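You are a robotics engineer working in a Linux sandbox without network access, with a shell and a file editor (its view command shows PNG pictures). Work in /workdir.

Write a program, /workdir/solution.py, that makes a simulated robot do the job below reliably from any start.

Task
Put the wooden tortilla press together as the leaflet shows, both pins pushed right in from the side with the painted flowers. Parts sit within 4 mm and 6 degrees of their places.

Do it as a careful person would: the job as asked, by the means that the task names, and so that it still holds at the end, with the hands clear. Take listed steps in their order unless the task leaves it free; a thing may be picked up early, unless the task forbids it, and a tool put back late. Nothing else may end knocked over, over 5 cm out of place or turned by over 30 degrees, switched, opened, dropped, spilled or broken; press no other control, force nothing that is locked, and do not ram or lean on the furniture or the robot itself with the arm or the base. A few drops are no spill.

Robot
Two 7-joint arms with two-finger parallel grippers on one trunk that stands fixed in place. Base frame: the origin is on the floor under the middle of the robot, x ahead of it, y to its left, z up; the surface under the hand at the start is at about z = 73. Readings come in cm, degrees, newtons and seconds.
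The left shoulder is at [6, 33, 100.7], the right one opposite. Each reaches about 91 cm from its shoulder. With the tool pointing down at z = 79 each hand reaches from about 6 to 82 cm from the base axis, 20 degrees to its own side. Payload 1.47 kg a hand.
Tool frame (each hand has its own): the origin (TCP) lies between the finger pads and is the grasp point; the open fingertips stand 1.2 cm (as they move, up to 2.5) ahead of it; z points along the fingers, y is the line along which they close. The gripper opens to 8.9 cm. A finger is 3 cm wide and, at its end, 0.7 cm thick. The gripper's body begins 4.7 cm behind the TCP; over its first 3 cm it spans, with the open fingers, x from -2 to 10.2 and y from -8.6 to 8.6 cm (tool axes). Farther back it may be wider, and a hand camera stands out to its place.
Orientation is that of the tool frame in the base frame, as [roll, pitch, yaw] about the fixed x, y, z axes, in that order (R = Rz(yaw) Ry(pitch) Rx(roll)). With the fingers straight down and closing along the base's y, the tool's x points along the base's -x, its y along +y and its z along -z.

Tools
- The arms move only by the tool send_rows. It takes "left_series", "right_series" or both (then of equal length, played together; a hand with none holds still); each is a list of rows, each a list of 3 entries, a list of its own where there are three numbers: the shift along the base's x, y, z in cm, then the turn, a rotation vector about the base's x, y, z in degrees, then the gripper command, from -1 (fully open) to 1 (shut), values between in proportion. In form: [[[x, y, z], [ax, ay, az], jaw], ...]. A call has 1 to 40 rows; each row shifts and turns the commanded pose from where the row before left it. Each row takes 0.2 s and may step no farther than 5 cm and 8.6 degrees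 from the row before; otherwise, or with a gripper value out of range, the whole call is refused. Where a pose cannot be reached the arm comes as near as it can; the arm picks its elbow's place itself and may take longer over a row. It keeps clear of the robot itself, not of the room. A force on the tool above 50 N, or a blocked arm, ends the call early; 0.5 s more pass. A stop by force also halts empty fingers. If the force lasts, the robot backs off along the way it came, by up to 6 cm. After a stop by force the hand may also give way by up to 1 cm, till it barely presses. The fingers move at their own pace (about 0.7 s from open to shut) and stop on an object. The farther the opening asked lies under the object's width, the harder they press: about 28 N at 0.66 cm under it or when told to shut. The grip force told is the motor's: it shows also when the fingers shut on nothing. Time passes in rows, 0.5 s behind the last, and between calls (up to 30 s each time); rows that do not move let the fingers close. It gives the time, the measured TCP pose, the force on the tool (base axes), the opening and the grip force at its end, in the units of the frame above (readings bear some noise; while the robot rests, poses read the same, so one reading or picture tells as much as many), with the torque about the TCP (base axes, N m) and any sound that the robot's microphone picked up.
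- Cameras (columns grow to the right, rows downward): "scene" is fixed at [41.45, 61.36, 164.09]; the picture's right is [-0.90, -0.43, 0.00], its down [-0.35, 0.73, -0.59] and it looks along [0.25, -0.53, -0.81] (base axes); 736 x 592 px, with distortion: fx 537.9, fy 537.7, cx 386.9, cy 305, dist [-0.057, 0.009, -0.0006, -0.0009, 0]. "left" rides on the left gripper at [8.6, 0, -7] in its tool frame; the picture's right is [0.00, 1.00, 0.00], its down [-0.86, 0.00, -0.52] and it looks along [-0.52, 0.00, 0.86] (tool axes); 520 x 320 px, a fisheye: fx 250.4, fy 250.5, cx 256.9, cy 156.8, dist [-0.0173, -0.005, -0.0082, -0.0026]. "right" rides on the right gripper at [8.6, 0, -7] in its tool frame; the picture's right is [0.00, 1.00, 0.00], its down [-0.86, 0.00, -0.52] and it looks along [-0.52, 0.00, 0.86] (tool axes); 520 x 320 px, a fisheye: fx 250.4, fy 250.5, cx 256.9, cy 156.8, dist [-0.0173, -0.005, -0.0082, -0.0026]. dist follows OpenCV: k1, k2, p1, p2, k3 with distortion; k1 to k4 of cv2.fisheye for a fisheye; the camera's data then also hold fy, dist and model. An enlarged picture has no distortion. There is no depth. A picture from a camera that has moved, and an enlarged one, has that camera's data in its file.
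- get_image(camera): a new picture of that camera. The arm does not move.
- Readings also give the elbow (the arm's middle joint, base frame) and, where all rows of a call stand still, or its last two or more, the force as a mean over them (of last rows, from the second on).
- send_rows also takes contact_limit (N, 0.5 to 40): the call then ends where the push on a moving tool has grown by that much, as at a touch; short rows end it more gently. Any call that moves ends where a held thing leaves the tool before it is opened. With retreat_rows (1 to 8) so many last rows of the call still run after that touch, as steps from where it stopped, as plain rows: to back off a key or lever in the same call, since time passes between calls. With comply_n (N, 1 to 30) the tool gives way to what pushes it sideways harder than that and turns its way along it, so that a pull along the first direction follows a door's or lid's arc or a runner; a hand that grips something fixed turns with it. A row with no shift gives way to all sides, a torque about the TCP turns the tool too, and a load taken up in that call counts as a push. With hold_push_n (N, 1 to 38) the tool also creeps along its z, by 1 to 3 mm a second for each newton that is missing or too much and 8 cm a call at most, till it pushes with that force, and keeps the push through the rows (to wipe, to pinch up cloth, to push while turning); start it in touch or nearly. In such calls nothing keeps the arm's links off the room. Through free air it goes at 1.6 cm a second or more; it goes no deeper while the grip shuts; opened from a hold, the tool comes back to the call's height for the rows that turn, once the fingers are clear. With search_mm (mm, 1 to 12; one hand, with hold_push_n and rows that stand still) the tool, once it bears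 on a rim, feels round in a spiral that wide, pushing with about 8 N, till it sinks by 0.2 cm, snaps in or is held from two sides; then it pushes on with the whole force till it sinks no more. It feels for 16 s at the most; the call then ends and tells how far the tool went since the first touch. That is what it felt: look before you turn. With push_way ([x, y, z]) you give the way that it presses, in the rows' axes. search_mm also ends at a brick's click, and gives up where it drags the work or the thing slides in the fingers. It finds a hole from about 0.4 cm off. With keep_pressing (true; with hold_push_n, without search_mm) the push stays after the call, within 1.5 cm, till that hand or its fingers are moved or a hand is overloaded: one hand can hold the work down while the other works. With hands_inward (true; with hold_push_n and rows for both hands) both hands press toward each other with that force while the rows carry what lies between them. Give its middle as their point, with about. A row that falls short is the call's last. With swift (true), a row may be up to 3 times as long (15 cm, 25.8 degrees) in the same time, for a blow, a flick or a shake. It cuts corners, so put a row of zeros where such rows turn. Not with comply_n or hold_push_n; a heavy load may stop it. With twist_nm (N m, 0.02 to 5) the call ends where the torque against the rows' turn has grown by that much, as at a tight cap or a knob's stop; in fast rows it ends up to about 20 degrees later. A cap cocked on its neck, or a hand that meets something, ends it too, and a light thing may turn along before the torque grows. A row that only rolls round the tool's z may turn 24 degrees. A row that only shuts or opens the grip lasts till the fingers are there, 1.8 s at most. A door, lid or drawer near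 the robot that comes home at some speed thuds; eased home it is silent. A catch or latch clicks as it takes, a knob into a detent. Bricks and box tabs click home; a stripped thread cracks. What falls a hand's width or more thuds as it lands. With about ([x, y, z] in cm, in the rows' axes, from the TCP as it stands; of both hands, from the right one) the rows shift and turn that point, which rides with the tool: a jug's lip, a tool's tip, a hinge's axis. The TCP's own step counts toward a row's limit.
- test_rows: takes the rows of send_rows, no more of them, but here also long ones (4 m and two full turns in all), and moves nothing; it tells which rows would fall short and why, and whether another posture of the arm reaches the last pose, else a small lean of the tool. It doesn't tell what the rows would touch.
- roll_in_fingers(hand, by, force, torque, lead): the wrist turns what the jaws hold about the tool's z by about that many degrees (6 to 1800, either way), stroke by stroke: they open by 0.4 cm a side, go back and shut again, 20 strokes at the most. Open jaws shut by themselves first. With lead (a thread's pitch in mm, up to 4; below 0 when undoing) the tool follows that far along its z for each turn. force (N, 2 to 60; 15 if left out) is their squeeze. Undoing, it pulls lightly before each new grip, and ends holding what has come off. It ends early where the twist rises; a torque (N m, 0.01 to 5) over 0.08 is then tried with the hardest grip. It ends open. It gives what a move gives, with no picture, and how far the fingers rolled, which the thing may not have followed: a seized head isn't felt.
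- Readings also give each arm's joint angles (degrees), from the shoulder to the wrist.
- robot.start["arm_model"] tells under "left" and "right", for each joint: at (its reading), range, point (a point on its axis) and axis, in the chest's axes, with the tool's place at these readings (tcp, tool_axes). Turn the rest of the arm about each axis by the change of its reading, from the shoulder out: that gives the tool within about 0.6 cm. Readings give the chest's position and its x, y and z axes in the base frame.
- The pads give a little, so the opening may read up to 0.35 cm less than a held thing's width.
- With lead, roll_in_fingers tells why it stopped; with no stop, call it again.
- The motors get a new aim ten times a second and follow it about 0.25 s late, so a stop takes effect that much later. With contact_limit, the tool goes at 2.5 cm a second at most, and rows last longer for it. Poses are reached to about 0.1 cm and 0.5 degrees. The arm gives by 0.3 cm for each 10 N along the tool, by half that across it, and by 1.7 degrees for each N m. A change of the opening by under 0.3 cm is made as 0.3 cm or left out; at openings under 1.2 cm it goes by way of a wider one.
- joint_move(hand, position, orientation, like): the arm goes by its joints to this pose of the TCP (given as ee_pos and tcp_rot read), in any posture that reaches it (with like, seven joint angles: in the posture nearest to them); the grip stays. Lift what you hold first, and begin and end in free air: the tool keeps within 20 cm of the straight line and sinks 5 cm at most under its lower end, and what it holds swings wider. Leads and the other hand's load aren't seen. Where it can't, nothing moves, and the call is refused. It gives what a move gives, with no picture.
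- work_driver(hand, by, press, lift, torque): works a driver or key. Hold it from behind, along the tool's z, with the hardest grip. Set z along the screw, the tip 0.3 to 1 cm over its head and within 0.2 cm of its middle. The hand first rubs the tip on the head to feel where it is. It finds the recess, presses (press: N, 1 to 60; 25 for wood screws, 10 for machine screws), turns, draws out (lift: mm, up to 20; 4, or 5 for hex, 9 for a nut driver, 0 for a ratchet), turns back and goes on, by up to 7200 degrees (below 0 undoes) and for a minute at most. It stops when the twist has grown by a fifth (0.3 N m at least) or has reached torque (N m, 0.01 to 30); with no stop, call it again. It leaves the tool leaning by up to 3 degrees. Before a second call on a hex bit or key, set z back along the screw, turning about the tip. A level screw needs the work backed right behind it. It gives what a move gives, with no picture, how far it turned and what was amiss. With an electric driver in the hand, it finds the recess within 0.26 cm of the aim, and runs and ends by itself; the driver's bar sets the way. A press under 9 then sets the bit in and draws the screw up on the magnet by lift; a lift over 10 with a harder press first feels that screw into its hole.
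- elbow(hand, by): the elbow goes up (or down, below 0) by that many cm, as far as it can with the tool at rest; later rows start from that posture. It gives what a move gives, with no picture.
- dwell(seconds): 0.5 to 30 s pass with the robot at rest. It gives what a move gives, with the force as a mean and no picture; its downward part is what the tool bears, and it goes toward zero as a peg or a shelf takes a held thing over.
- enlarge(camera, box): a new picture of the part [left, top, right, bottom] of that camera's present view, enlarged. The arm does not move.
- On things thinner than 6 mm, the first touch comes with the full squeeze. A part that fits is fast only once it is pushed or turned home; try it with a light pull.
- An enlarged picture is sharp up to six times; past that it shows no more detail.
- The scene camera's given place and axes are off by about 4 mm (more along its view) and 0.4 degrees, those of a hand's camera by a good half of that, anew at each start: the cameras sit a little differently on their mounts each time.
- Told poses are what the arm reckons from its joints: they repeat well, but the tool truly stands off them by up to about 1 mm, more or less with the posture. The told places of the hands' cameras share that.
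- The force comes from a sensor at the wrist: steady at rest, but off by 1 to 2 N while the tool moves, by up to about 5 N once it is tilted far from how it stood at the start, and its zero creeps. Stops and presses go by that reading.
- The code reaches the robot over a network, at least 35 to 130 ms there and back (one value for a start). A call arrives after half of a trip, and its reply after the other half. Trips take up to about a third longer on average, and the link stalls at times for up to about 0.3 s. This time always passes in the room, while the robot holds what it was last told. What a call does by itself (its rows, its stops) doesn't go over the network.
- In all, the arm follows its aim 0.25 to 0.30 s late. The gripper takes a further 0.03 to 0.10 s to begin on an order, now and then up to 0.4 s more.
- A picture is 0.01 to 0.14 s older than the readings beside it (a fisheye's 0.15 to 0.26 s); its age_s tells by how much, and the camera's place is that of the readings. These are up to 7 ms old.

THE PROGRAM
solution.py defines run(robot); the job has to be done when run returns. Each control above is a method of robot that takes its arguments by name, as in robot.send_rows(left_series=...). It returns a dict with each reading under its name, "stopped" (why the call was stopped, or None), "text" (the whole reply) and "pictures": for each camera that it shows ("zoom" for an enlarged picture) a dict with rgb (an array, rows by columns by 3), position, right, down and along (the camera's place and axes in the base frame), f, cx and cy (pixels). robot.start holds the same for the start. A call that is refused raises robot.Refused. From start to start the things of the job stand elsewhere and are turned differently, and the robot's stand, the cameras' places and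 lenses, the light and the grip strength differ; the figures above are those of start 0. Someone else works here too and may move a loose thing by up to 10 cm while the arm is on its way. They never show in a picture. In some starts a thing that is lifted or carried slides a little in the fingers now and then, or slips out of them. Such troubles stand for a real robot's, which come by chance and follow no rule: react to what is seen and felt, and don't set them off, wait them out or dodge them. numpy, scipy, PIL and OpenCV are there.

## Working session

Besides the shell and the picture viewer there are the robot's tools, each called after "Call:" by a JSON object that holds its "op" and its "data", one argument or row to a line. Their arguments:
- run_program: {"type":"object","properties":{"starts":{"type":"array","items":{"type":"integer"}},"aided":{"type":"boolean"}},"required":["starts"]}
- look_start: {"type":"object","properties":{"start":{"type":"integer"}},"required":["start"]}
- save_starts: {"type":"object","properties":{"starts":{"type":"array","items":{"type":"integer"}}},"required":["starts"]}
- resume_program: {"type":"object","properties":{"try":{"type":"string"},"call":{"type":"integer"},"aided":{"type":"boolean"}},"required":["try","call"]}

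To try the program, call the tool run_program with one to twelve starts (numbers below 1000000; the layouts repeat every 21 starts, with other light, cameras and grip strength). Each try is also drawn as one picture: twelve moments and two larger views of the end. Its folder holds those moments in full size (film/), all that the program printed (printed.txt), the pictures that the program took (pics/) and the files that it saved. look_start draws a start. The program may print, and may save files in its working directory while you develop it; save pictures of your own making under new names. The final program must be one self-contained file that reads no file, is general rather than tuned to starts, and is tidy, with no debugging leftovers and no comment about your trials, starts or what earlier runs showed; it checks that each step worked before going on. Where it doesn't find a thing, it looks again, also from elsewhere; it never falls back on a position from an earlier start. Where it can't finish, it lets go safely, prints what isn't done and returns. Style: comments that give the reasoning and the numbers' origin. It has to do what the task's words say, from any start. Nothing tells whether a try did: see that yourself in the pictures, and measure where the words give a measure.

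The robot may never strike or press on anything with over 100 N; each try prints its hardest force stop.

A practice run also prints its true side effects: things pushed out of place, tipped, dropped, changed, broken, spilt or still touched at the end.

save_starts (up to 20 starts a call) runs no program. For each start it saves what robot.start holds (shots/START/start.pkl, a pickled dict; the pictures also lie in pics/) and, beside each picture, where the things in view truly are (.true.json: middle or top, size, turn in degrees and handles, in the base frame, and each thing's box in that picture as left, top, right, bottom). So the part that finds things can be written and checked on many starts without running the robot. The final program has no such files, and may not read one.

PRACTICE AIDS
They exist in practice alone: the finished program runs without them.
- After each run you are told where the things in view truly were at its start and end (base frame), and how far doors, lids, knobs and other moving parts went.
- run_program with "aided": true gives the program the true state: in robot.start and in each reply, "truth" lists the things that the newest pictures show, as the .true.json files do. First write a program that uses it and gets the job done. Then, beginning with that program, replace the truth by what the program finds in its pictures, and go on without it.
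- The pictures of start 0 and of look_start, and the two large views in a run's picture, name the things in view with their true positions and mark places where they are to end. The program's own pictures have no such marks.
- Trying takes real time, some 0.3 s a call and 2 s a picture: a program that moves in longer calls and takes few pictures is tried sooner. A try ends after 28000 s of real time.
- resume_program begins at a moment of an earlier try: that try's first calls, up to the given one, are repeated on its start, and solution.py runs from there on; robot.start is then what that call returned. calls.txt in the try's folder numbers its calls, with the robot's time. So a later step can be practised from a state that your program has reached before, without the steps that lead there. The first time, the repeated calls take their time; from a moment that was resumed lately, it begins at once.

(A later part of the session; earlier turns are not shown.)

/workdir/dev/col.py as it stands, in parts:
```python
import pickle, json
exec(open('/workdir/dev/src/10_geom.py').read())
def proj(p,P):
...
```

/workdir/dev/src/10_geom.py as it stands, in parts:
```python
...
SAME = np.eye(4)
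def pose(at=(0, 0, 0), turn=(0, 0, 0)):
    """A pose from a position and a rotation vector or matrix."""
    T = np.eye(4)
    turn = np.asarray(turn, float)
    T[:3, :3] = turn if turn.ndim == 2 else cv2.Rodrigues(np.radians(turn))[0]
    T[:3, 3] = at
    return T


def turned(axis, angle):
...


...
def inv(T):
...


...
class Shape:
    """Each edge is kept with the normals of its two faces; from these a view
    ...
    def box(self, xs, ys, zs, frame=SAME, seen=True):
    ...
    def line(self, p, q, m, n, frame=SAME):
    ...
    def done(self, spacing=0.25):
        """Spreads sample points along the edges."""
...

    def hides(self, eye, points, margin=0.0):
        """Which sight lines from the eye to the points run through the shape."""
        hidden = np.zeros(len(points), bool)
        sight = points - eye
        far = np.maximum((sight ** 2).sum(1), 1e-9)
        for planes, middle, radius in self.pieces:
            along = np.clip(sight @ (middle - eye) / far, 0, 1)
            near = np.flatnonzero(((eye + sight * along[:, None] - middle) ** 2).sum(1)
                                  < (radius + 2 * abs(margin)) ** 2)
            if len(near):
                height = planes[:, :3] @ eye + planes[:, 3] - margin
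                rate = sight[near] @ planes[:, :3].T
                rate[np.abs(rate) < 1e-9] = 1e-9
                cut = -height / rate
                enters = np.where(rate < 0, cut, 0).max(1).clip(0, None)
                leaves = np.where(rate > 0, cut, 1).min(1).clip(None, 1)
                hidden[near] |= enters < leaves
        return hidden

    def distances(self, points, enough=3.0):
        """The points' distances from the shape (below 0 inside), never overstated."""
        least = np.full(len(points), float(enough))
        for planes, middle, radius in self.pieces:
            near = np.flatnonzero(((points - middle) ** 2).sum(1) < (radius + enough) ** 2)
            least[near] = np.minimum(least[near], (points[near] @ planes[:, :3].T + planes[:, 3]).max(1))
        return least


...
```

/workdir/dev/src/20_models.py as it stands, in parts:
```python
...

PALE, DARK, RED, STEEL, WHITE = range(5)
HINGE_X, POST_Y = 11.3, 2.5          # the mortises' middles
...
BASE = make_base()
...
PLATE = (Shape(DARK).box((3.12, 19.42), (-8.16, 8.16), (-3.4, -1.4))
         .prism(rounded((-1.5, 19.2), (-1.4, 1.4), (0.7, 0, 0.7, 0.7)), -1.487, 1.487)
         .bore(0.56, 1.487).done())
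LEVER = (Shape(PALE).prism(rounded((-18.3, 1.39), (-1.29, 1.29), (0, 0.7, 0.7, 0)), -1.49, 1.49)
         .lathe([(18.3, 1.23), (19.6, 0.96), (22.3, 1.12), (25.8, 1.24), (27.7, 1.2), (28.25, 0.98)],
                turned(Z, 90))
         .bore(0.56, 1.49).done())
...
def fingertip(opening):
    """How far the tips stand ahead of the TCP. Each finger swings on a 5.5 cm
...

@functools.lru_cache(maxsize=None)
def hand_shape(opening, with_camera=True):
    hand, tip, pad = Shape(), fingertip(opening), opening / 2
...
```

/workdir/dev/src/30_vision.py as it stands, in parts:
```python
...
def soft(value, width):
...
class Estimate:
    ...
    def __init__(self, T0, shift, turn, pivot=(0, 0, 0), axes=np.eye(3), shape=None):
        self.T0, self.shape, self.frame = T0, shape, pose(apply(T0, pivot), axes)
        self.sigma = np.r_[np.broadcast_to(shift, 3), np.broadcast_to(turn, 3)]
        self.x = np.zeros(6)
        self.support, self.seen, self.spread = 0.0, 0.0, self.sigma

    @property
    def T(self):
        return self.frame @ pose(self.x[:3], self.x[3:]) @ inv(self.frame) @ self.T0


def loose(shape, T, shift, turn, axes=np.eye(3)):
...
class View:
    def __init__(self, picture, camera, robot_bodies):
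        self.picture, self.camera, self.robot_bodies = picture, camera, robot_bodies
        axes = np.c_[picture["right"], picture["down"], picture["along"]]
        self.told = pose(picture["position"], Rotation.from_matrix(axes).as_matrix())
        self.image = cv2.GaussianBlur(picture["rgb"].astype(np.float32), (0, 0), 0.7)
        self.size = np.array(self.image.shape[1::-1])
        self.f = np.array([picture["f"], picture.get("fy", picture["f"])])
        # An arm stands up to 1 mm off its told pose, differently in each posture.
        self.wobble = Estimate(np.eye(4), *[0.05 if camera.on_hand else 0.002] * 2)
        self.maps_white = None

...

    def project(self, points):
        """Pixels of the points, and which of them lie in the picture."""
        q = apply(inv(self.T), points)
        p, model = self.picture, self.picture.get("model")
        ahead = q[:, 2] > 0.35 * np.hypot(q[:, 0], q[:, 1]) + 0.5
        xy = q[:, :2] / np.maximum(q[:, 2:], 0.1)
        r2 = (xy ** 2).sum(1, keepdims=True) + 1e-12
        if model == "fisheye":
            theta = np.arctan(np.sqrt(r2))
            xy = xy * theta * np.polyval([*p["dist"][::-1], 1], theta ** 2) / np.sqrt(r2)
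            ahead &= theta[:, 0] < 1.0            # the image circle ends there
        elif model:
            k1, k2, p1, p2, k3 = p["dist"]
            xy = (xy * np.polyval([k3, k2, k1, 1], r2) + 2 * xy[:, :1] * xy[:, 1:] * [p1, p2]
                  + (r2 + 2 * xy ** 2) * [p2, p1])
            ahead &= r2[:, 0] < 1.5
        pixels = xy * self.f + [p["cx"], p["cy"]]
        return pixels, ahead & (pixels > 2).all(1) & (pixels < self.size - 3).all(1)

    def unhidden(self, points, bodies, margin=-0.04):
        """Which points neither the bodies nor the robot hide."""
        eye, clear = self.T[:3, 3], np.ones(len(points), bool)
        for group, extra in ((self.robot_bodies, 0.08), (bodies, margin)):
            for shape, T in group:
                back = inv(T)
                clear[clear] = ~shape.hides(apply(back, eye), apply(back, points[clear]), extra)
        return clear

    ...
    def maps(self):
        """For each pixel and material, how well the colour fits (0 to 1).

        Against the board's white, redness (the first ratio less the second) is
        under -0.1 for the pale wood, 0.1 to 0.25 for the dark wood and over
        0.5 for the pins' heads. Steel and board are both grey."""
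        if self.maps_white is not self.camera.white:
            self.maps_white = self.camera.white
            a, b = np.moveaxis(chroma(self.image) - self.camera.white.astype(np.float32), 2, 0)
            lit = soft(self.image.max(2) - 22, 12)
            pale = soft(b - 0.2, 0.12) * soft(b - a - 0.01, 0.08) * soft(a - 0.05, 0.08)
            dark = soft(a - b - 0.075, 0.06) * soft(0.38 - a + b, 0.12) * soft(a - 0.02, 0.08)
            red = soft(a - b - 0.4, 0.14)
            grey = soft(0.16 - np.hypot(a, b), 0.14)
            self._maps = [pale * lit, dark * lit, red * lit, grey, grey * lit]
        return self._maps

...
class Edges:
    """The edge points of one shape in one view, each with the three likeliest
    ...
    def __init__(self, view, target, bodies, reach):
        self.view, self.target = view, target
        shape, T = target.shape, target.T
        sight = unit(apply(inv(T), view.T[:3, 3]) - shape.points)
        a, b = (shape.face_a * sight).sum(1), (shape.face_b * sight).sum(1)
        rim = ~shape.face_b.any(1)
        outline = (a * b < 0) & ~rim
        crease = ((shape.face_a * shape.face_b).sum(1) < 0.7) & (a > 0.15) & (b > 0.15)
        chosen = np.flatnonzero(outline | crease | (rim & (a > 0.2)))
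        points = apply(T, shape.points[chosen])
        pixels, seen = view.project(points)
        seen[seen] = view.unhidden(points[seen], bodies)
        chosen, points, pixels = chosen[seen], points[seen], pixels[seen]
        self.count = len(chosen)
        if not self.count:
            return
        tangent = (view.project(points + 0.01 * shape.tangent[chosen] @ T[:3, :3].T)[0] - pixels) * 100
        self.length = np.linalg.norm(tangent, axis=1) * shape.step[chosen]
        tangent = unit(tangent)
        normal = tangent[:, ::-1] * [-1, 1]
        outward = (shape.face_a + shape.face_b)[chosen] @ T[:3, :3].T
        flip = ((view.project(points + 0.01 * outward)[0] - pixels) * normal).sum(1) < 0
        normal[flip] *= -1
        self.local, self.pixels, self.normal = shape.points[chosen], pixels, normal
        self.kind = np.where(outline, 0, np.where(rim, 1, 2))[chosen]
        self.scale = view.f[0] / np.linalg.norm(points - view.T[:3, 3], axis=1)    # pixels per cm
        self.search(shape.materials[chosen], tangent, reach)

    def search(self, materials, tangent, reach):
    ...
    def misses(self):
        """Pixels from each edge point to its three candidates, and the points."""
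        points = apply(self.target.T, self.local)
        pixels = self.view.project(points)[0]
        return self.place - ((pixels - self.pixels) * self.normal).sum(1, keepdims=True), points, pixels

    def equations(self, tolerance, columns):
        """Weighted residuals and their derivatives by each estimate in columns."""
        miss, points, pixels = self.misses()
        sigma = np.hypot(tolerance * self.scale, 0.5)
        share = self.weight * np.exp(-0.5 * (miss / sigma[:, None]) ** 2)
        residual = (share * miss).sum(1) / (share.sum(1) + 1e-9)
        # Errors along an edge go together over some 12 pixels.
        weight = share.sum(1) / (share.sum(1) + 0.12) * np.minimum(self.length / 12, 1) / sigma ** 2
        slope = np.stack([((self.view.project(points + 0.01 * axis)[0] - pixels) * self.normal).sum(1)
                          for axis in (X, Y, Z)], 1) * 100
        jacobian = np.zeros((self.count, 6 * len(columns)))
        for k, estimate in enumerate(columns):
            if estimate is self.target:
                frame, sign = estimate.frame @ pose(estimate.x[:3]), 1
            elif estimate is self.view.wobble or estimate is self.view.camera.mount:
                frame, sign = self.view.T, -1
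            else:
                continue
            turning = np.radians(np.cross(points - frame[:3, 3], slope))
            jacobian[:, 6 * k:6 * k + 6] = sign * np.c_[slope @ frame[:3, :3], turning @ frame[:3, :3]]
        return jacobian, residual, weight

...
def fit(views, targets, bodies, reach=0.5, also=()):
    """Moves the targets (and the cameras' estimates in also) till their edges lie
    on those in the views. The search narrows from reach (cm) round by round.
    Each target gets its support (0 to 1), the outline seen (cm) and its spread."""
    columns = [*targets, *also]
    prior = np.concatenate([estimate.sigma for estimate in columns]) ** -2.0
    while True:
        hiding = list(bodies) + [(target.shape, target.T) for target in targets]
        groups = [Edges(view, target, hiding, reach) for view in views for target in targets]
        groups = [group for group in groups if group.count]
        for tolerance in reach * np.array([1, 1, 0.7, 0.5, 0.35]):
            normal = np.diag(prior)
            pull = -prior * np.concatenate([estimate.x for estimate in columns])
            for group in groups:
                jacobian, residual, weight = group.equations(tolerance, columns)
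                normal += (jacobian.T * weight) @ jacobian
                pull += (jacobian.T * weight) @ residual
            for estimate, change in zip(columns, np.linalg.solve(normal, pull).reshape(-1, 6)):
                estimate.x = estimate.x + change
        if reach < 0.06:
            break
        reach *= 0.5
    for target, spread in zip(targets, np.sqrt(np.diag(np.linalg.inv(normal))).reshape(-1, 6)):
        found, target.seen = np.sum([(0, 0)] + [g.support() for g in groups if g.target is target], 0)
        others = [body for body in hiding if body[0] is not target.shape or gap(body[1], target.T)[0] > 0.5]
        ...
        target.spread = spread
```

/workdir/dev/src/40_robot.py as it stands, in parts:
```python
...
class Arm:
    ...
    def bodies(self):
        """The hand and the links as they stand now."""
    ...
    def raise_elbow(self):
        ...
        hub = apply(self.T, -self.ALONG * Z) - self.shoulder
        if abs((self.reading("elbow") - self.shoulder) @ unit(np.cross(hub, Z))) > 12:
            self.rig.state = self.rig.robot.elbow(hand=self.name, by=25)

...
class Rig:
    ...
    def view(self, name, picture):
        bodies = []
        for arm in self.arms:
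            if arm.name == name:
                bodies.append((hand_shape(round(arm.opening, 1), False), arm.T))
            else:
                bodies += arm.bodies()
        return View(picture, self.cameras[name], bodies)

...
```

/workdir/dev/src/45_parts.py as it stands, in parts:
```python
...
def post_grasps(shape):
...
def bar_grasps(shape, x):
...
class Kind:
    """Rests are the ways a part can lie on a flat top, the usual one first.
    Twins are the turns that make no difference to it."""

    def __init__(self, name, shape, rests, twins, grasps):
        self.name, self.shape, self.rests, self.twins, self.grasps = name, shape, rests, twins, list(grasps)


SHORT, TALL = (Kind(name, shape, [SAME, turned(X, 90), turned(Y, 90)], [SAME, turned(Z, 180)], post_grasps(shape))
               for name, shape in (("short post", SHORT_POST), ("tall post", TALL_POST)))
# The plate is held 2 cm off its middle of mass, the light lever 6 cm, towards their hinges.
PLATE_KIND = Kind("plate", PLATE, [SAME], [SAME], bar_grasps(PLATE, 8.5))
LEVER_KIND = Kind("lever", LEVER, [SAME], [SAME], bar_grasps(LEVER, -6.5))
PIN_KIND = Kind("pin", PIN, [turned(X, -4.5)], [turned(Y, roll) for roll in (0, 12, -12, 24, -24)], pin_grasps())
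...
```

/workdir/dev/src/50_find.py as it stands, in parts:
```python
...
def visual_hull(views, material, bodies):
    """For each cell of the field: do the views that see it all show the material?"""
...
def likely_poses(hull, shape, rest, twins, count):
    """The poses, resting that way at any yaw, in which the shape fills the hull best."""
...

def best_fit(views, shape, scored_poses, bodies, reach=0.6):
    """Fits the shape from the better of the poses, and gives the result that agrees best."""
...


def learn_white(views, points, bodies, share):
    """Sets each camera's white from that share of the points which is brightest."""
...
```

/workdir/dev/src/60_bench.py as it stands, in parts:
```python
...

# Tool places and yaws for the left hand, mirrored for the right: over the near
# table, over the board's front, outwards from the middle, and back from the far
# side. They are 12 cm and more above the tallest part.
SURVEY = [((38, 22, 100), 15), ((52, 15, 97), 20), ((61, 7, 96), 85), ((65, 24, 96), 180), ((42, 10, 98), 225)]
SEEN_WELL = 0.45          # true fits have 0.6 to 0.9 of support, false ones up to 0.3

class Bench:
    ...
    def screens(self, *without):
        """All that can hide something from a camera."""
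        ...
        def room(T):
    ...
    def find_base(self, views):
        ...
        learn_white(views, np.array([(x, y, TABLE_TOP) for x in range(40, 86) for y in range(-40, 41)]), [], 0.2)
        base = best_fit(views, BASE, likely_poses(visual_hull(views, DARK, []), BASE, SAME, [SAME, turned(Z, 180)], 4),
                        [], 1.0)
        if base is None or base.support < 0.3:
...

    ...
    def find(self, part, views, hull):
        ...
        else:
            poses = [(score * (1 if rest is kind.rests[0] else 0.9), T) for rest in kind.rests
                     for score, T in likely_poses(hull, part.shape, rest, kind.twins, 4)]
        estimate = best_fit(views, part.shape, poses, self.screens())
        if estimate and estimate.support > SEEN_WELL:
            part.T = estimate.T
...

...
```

View /workdir/dev/g.png

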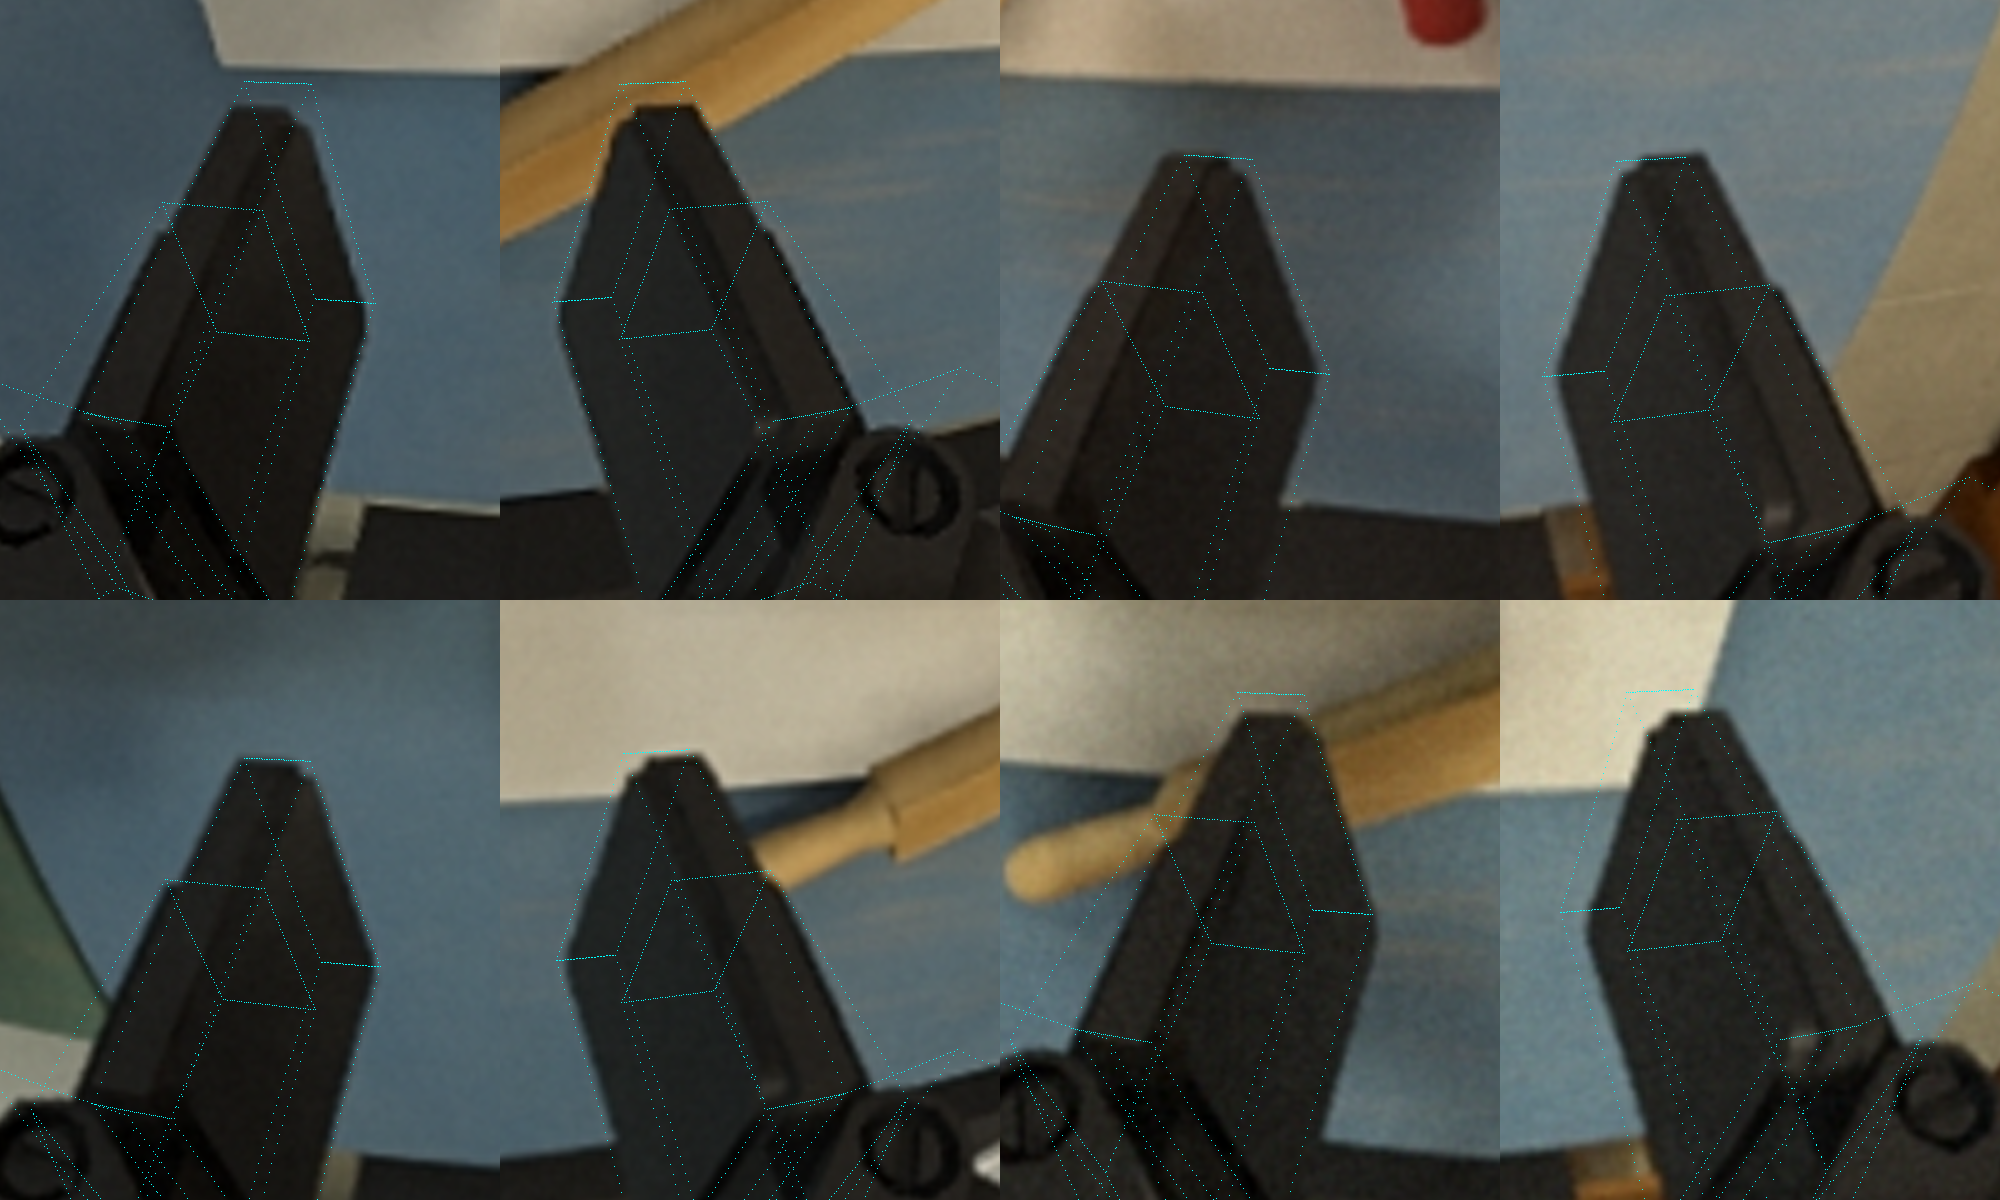

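```bash
cd /workdir/dev && python3 - <<'E'
def sub(p,*pairs):
    s=open(p).read()
    for a,b in zip(pairs[::2],pairs[1::2]):
        assert a in s,(p,a); s=s.replace(a,b)
    open(p,'w').write(s)
open('sub.py','w').write('''def sub(p,*pairs):
    p='/workdir/dev/src/'+p; s=open(p).read()
    for a,b in zip(pairs[::2],pairs[1::2]):
        assert s.count(a)==1,(p,a,s.count(a)); s=s.replace(a,b)
    open(p,'w').write(s)
def between(p,a,b,new):
    p='/workdir/dev/src/'+p; s=open(p).read(); i=s.index(a); j=s.index(b,i) if b else len(s)
    open(p,'w').write(s[:i]+new+s[j:])
''')
from sub import *
sub('10_geom.py','''    T = np.eye(4)
    turn = np.asarray(turn, float)''','''    T = SAME.copy()
    turn = np.asarray(turn, float)''')
between('10_geom.py','    def hides(self','    def distances','''    def hides(self, eye, points, margin=0.0):
        """Which sight lines from the eye to the points run through the shape."""
        hidden = np.zeros(len(points), bool)
        sight = points - eye
        far = np.maximum(np.einsum("ij,ij->i", sight, sight), 1e-9)

        def passing(middle, radius):
            toward = sight @ (middle - eye)
            along = (toward / far).clip(0, 1)
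            miss = along * (along * far - 2 * toward) + (middle - eye) @ (middle - eye)
            return (miss < (radius + 2 * abs(margin)) ** 2).nonzero()[0]

        for planes, middle, radius in self.pieces if len(passing(self.middle, self.radius)) else ():
            near = passing(middle, radius)
            if len(near):
                height = planes[:, :3] @ eye + planes[:, 3] - margin
                rate = planes[:, :3] @ sight[near].T
                rate[np.abs(rate) < 1e-9] = 1e-9
                cut = -height[:, None] / rate
                hidden[near] |= np.where(rate < 0, cut, 0).max(0, initial=0) < np.where(rate > 0, cut, 1).min(0, initial=1)
        return hidden

''')
sub('10_geom.py','''            near = np.flatnonzero(((points - middle) ** 2).sum(1) < (radius + enough) ** 2)
            least[near] = np.minimum(least[near], (points[near] @ planes[:, :3].T + planes[:, 3]).max(1))''',
'''            near = (np.einsum("ij,ij->i", points - middle, points - middle) < (radius + enough) ** 2).nonzero()[0]
            least[near] = np.minimum(least[near], (planes[:, :3] @ points[near].T + planes[:, 3:]).max(0))''')
sub('20_models.py','PALE, DARK, RED, STEEL, WHITE = range(5)','PALE, DARK, RED, STEEL, WHITE, BLACK = range(6)',
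'''@functools.lru_cache(maxsize=None)
def hand_shape''','''def pad_edges(opening):
    """The two edges of each pad that the hand's own camera sees against the room."""
    pads, tip = Shape(BLACK), fingertip(opening)
    for side in (-1, 1):
        y = side * opening / 2
        pads.line((-1.3, y, tip), (1.3, y, tip), -side * Y, Z)
        pads.line((-1.5, y, tip - 0.2), (-1.5, y, tip - 3.2), -side * Y, -X)
    return pads.box((-1.5, 1.5), (-opening / 2, opening / 2), (tip - 3.7, tip), seen=False).done()


@functools.lru_cache(maxsize=None)
def hand_shape''')
between('30_vision.py','    def project(self','    def unhidden','''    def project(self, points):
        """Pixels of the points, and which of them lie in the picture."""
        p, model, T = self.picture, self.picture.get("model"), self.T
        x, y, z = T[:3, :3].T @ (points - T[:3, 3]).T
        ahead = z > 0.5
        x, y = x / np.maximum(z, 0.5), y / np.maximum(z, 0.5)
        r2 = x * x + y * y + 1e-12
        if model == "fisheye":
            k1, k2, k3, k4 = p["dist"]
            theta = np.arctan(np.sqrt(r2))
            t2 = theta * theta
            scale = theta * (1 + t2 * (k1 + t2 * (k2 + t2 * (k3 + t2 * k4)))) / np.sqrt(r2)
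            x, y, ahead = x * scale, y * scale, ahead & (theta < 1.0)       # the image circle ends there
        elif model:
            k1, k2, p1, p2, k3 = p["dist"]
            scale = 1 + r2 * (k1 + r2 * (k2 + r2 * k3)) + 2 * (p1 * y + p2 * x)
            x, y, ahead = x * scale + p2 * r2, y * scale + p1 * r2, ahead & (r2 < 1.5)
        u, v = x * self.f[0] + p["cx"], y * self.f[1] + p["cy"]
        return np.stack([u, v], 1), ahead & (u > 2) & (v > 2) & (u < self.size[0] - 3) & (v < self.size[1] - 3)

''')
sub('30_vision.py','''        self.x = np.zeros(6)
        self.support, self.seen, self.spread = 0.0, 0.0, self.sigma

    @property
    def T(self):
        return self.frame @ pose(self.x[:3], self.x[3:]) @ inv(self.frame) @ self.T0
''','''        self.x, self.T = np.zeros(6), T0
        self.support, self.seen, self.spread = 0.0, 0.0, self.sigma

    def move(self, change):
        self.x = self.x + change
        self.T = self.frame @ pose(self.x[:3], self.x[3:]) @ inv(self.frame) @ self.T0
''','estimate.x = estimate.x + change','estimate.move(change)',
'''    def __init__(self, picture, camera, robot_bodies):
        self.picture, self.camera, self.robot_bodies = picture, camera, robot_bodies
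''','''    def __init__(self, picture, camera, robot_bodies, pads=None):
        self.picture, self.camera, self.robot_bodies, self.pads = picture, camera, robot_bodies, pads
''','''grey, grey * lit]''','''grey, grey * lit, soft(75 - self.image.max(2), 40)]''',
'''        seen[seen] = view.unhidden(points[seen], bodies)
        chosen,''','''        if target is not view.pads:
            seen[seen] = view.unhidden(points[seen], bodies)
        chosen,''',
'''        groups = [group for group in groups if group.count]''','''        groups += [Edges(view, view.pads, [], reach / 2) for view in views if view.pads and view.camera.mount in also]
        groups = [group for group in groups if group.count]''',
'''        slope = np.stack([((self.view.project(points + 0.01 * axis)[0] - pixels) * self.normal).sum(1)
                          for axis in (X, Y, Z)], 1) * 100
''','',
'''        self.search(shape.materials''','''        self.slope = np.stack([((view.project(points + 0.01 * axis)[0] - pixels) * normal).sum(1)
                               for axis in (X, Y, Z)], 1) * 100
        self.search(shape.materials''',
'''            turning = np.radians(np.cross(points - frame[:3, 3], slope))
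            jacobian[:, 6 * k:6 * k + 6] = sign * np.c_[slope @ frame[:3, :3], turning @ frame[:3, :3]]''',
'''            turning = np.radians(np.cross(points - frame[:3, 3], self.slope))
            jacobian[:, 6 * k:6 * k + 6] = sign * np.hstack([self.slope @ frame[:3, :3], turning @ frame[:3, :3]])''',
'miss, points, pixels = self.misses()','miss, points = self.misses()',
'keepdims=True), points, pixels','keepdims=True), points')
sub('40_robot.py','''        bodies = []
        for arm in self.arms:
            if arm.name == name:
                bodies.append((hand_shape(round(arm.opening, 1), False), arm.T))
''','''        bodies, pads = [], None
        for arm in self.arms:
            if arm.name == name:
                bodies.append((hand_shape(round(arm.opening, 1), False), arm.T))
                pads = loose(pad_edges(arm.opening), arm.T, 0, 0)
''','self.cameras[name], bodies)','self.cameras[name], bodies, pads)','Z))) > 12:','Z))) > 7:')
sub('45_parts.py','''    Twins are the turns that make no difference to it."""

    def __init__(self, name, shape, rests, twins, grasps):
        self.name, self.shape, self.rests, self.twins, self.grasps = name, shape, rests, twins, list(grasps)
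''','''    Twins are the turns that make no difference to it. Lookalikes are turns about
    a point that change its outline so little that only its edges tell them apart."""

    def __init__(self, name, shape, rests, twins, grasps, lookalikes=(), about=None):
        self.name, self.shape, self.rests, self.twins, self.grasps = name, shape, rests, twins, list(grasps)
        about = pose(shape.middle if about is None else about)
        self.lookalikes = [SAME] + [about @ turn @ inv(about) for turn in lookalikes]
''','''[SAME, turned(Z, 180)], post_grasps(shape))''','''[SAME, turned(Z, 180)], post_grasps(shape),
                    [turned(Z, 45), turned(Z, 90), turned(Z, 135), turned(X, 180), turned(X, 180) @ turned(Z, 90)])''',
'bar_grasps(PLATE, 8.5))','bar_grasps(PLATE, 8.5),\n                  [turned(Z, yaw) for yaw in (90, 180, 270)], (HINGE_X, 0, 0))',
'bar_grasps(LEVER, -6.5))','bar_grasps(LEVER, -6.5), [turned(Z, 180)])')
between('50_find.py','def best_fit','def learn_white','''def best_fit(views, shape, poses, bodies, reach=0.6):
    """Fits the shape from each of the poses, and gives the result that agrees best."""
    estimates = [loose(shape, T, 0.6, (4, 4, 12)) for T in poses]
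    for estimate in estimates:
        fit(views, [estimate], bodies, reach)
    return max(estimates, key=lambda estimate: estimate.support, default=None)


def better_half(scored_poses):
    best = max([score for score, _ in scored_poses], default=0)
    return [T for score, T in scored_poses if score > 0.8 * best]


''')
sub('60_bench.py','''        base = best_fit(views, BASE, likely_poses(visual_hull(views, DARK, []), BASE, SAME, [SAME, turned(Z, 180)], 4),
                        [], 1.0)''','''        poses = likely_poses(visual_hull(views, DARK, []), BASE, SAME, [SAME, turned(Z, 180)], 4)
        base = best_fit(views, BASE, better_half(poses), [], 1.0)''',
'kind.twins, 4)]','kind.twins, 2)]',
'''        estimate = best_fit(views, part.shape, poses, self.screens())
''','''        estimate = best_fit(views, part.shape, better_half(poses), self.screens())
        if estimate:
            estimate = best_fit(views, part.shape, [estimate.T @ turn for turn in kind.lookalikes], self.screens())
''')
between('60_bench.py','# Tool places and yaws','SEEN_WELL','''# Tool places and yaws for the left hand, mirrored for the right: over the near
# table, the board's front and its far corner, outwards from the middle, and
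# inwards from the side. They are 12 cm and more above the tallest part.
SURVEY = [((37, 22, 100), 15), ((52, 14, 97), 20), ((66, 35, 98), 25), ((65, 11, 97), 85), ((66, 42, 98), 255)]
''')
E
export OMP_NUM_THREADS=1 OPENBLAS_NUM_THREADS=1
(python3 t3.py ../runs/006_start{0,4} > tmp/a.txt 2>&1 & python3 t3.py ../runs/006_start{8,17} > tmp/b.txt 2>&1; wait); cat tmp/a.txt tmp/b.txt; python3 build.py x_survey.py
```

```text
start 0
  time 20.479824542999268 base [70.65  4.84 77.01] -89.67910851523168 [array([ 0.48,  0.65, -0.48,  0.03,  0.04, -0.32]), array([-0.11,  0.3 , -0.19,  0.09,  0.35, -0.19]), array([ 0.18, -0.2 ,  0.76, -0.12,  0.4 , -0.08])] [array([-0.08,  0.06], dtype=float32), array([0.05, 0.13], dtype=float32), array([0.09, 0.14], dtype=float32)]
0.70  short  sup 0.92 seen    91 [ 85.77 -19.82  77.4 ] yaw -155.0 tilt 1.7 err [ 0.07  0.08 -0.2 ] dyaw -3.0 t0
0.71  short  sup 0.72 seen   135 [ 80.27 -15.12  80.07] yaw 90.8 tilt 0.9 err [-5.43  4.78  2.47] dyaw 62.8 t0
  LOST plate 0.32256345105210354
0.94  pin    sup 0.96 seen    70 [ 59.2  -15.31  75.41] yaw -89.5 tilt 0.8 err [ 0.1  -0.01 -0.19] dyaw 0.5 t90
0.94  tall   sup 0.94 seen   130 [ 76.45 -27.81  78.67] yaw 69.1 tilt 0.4 err [ 0.15 -0.01 -0.33] dyaw 1.1 t0
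0.65  tall   sup 0.67 seen   143 [ 69.9  -13.02  76.03] yaw 149.7 tilt 0.1 err [-10.3    2.18  -2.97] dyaw 59.7 t0
0.87  lever  sup 0.89 seen   520 [47.83 11.17 74.71] yaw -52.7 tilt 4.7 err [-0.17 -0.13 -0.29] dyaw 0.3 t5
0.94  pin    sup 0.93 seen    63 [ 59.24 -22.29  75.45] yaw -89.3 tilt 1.3 err [ 0.14  0.01 -0.15] dyaw 0.7 t90
start 4
  time 13.707800388336182 base [65.74 -5.24 77.03] -90.2817110125663 [array([-0.14,  0.05,  1.03,  0.18, -0.02,  0.  ]), array([ 0.02, -0.29,  0.04, -0.05, -0.1 ,  0.47]), array([-0.1 ,  0.23,  0.16,  0.1 , -0.17,  0.16])] [array([0.05, 0.16], dtype=float32), array([0.06, 0.14], dtype=float32), array([0.04, 0.15], dtype=float32)]
0.87  short  sup 0.87 seen   125 [ 62.91 -26.38  77.35] yaw 104.7 tilt 0.2 err [-0.09 -0.08 -0.25] dyaw -0.3 t0
0.83  short  sup 0.83 seen   123 [ 67.67 -25.31  77.32] yaw 90.3 tilt 0.7 err [-0.03 -0.11 -0.28] dyaw 0.3 t0
0.80  plate  sup 0.80 seen   744 [64.16 22.06 76.04] yaw 17.1 tilt 0.2 err [ 0.16  0.06 -0.26] dyaw 0.1 t0
0.90  pin    sup 0.90 seen    56 [ 54.11 -25.27  75.36] yaw -89.8 tilt 0.5 err [ 0.01  0.03 -0.24] dyaw 0.2 t90
0.83  tall   sup 0.87 seen   129 [ 71.8  -24.32  78.72] yaw 133.6 tilt 0.3 err [-0.   -0.12 -0.28] dyaw 0.6 t0
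0.89  tall   sup 0.92 seen   115 [ 63.29 -35.13  78.68] yaw 165.4 tilt 0.4 err [-0.11 -0.13 -0.32] dyaw -0.6 t0
0.85  lever  sup 0.85 seen   498 [46.93 -7.54 74.93] yaw -66.3 tilt 0.6 err [ 0.03 -0.04 -0.27] dyaw -0.3 t0
0.93  pin    sup 0.93 seen    49 [ 54.09 -32.31  75.26] yaw -89.9 tilt 0.7 err [-0.01 -0.01 -0.34] dyaw 0.1 t90
start 8
  time 16.907212257385254 base [65.68 -0.14 77.02] -89.71824591053871 [array([ 0.04,  0.41,  0.28,  0.28, -0.31, -0.44]), array([-0.27,  0.09,  0.08, -0.  , -0.  , -0.44]), array([ 0.03, -0.03,  0.34, -0.2 ,  0.33, -0.15])] [array([0.06, 0.11], dtype=float32), array([0.07, 0.11], dtype=float32), array([0.06, 0.14], dtype=float32)]
0.88  short  sup 0.88 seen   156 [ 64.56 -21.77  77.35] yaw 60.9 tilt 0.2 err [ 0.06  0.13 -0.25] dyaw 1.9 t0
0.80  short  sup 0.79 seen    82 [ 87.79 -35.02  73.48] yaw 84.0 tilt 88.4 err [ 0.19  0.18 -0.42] dyaw 0.0 t90
0.78  plate  sup 0.78 seen   639 [67.83 28.9  76.04] yaw -118.6 tilt 0.2 err [-0.17  0.1  -0.26] dyaw 0.4 t0
0.94  pin    sup 0.93 seen    62 [ 54.29 -20.17  75.41] yaw -89.2 tilt 1.6 err [ 0.19  0.13 -0.19] dyaw 0.8 t90
0.87  tall   sup 0.86 seen   108 [ 77.25 -31.97  78.67] yaw -13.4 tilt 0.2 err [ 0.15  0.13 -0.33] dyaw -1.4 t0
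0.85  tall   sup 0.85 seen   107 [77.74 -3.36 78.83] yaw 175.6 tilt 0.2 err [-0.06  0.14 -0.17] dyaw 1.6 t0
0.81  lever  sup 0.82 seen   542 [47.86  4.1  74.93] yaw 77.2 tilt 0.4 err [-0.04  0.   -0.27] dyaw 0.2 t0
0.93  pin    sup 0.93 seen    54 [ 54.32 -27.15  75.4 ] yaw -88.9 tilt 1.8 err [ 0.22  0.15 -0.2 ] dyaw 1.1 t90
start 17
  time 14.226999521255493 base [65.75 -0.29 77.01] -90.10906750942058 [array([ 0.2 ,  0.24, -0.3 ,  0.01, -0.02, -0.11]), array([-0.03, -0.08, -0.23, -0.05, -0.07, -0.18]), array([-0.01, -0.3 , -0.23,  0.11, -0.  ,  0.14])] [array([0.04, 0.16], dtype=float32), array([0.03, 0.12], dtype=float32), array([0.06, 0.13], dtype=float32)]
0.92  short  sup 0.92 seen   132 [ 71.76 -29.39  77.37] yaw 51.6 tilt 0.3 err [-0.04 -0.09 -0.23] dyaw -0.4 t0
0.87  short  sup 0.89 seen   105 [79.08 -6.7  77.44] yaw -51.9 tilt 0.2 err [-0.02 -0.1  -0.16] dyaw 0.1 t0
0.85  plate  sup 0.86 seen   651 [66.96 32.26 76.  ] yaw 118.1 tilt 0.5 err [ 0.06 -0.14 -0.3 ] dyaw 0.1 t0
0.94  pin    sup 0.94 seen    62 [ 54.18 -20.25  75.4 ] yaw -90.0 tilt 1.2 err [ 0.08  0.05 -0.2 ] dyaw 0.0 t90
0.94  tall   sup 0.94 seen   141 [ 66.84 -32.37  78.73] yaw 33.7 tilt 0.1 err [-0.06 -0.07 -0.27] dyaw 0.7 t0
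0.90  tall   sup 0.91 seen   137 [ 75.17 -20.27  78.76] yaw 89.4 tilt 0.6 err [-0.03 -0.07 -0.24] dyaw -0.6 t0
0.87  lever  sup 0.87 seen   494 [43.92  7.01 74.52] yaw 83.3 tilt 16.1 err [ 0.02 -0.09 -0.28] dyaw 0.3 t14
0.94  pin    sup 0.95 seen    54 [ 54.16 -27.24  75.44] yaw -89.4 tilt 1.9 err [ 0.06  0.06 -0.16] dyaw 0.6 t90
```

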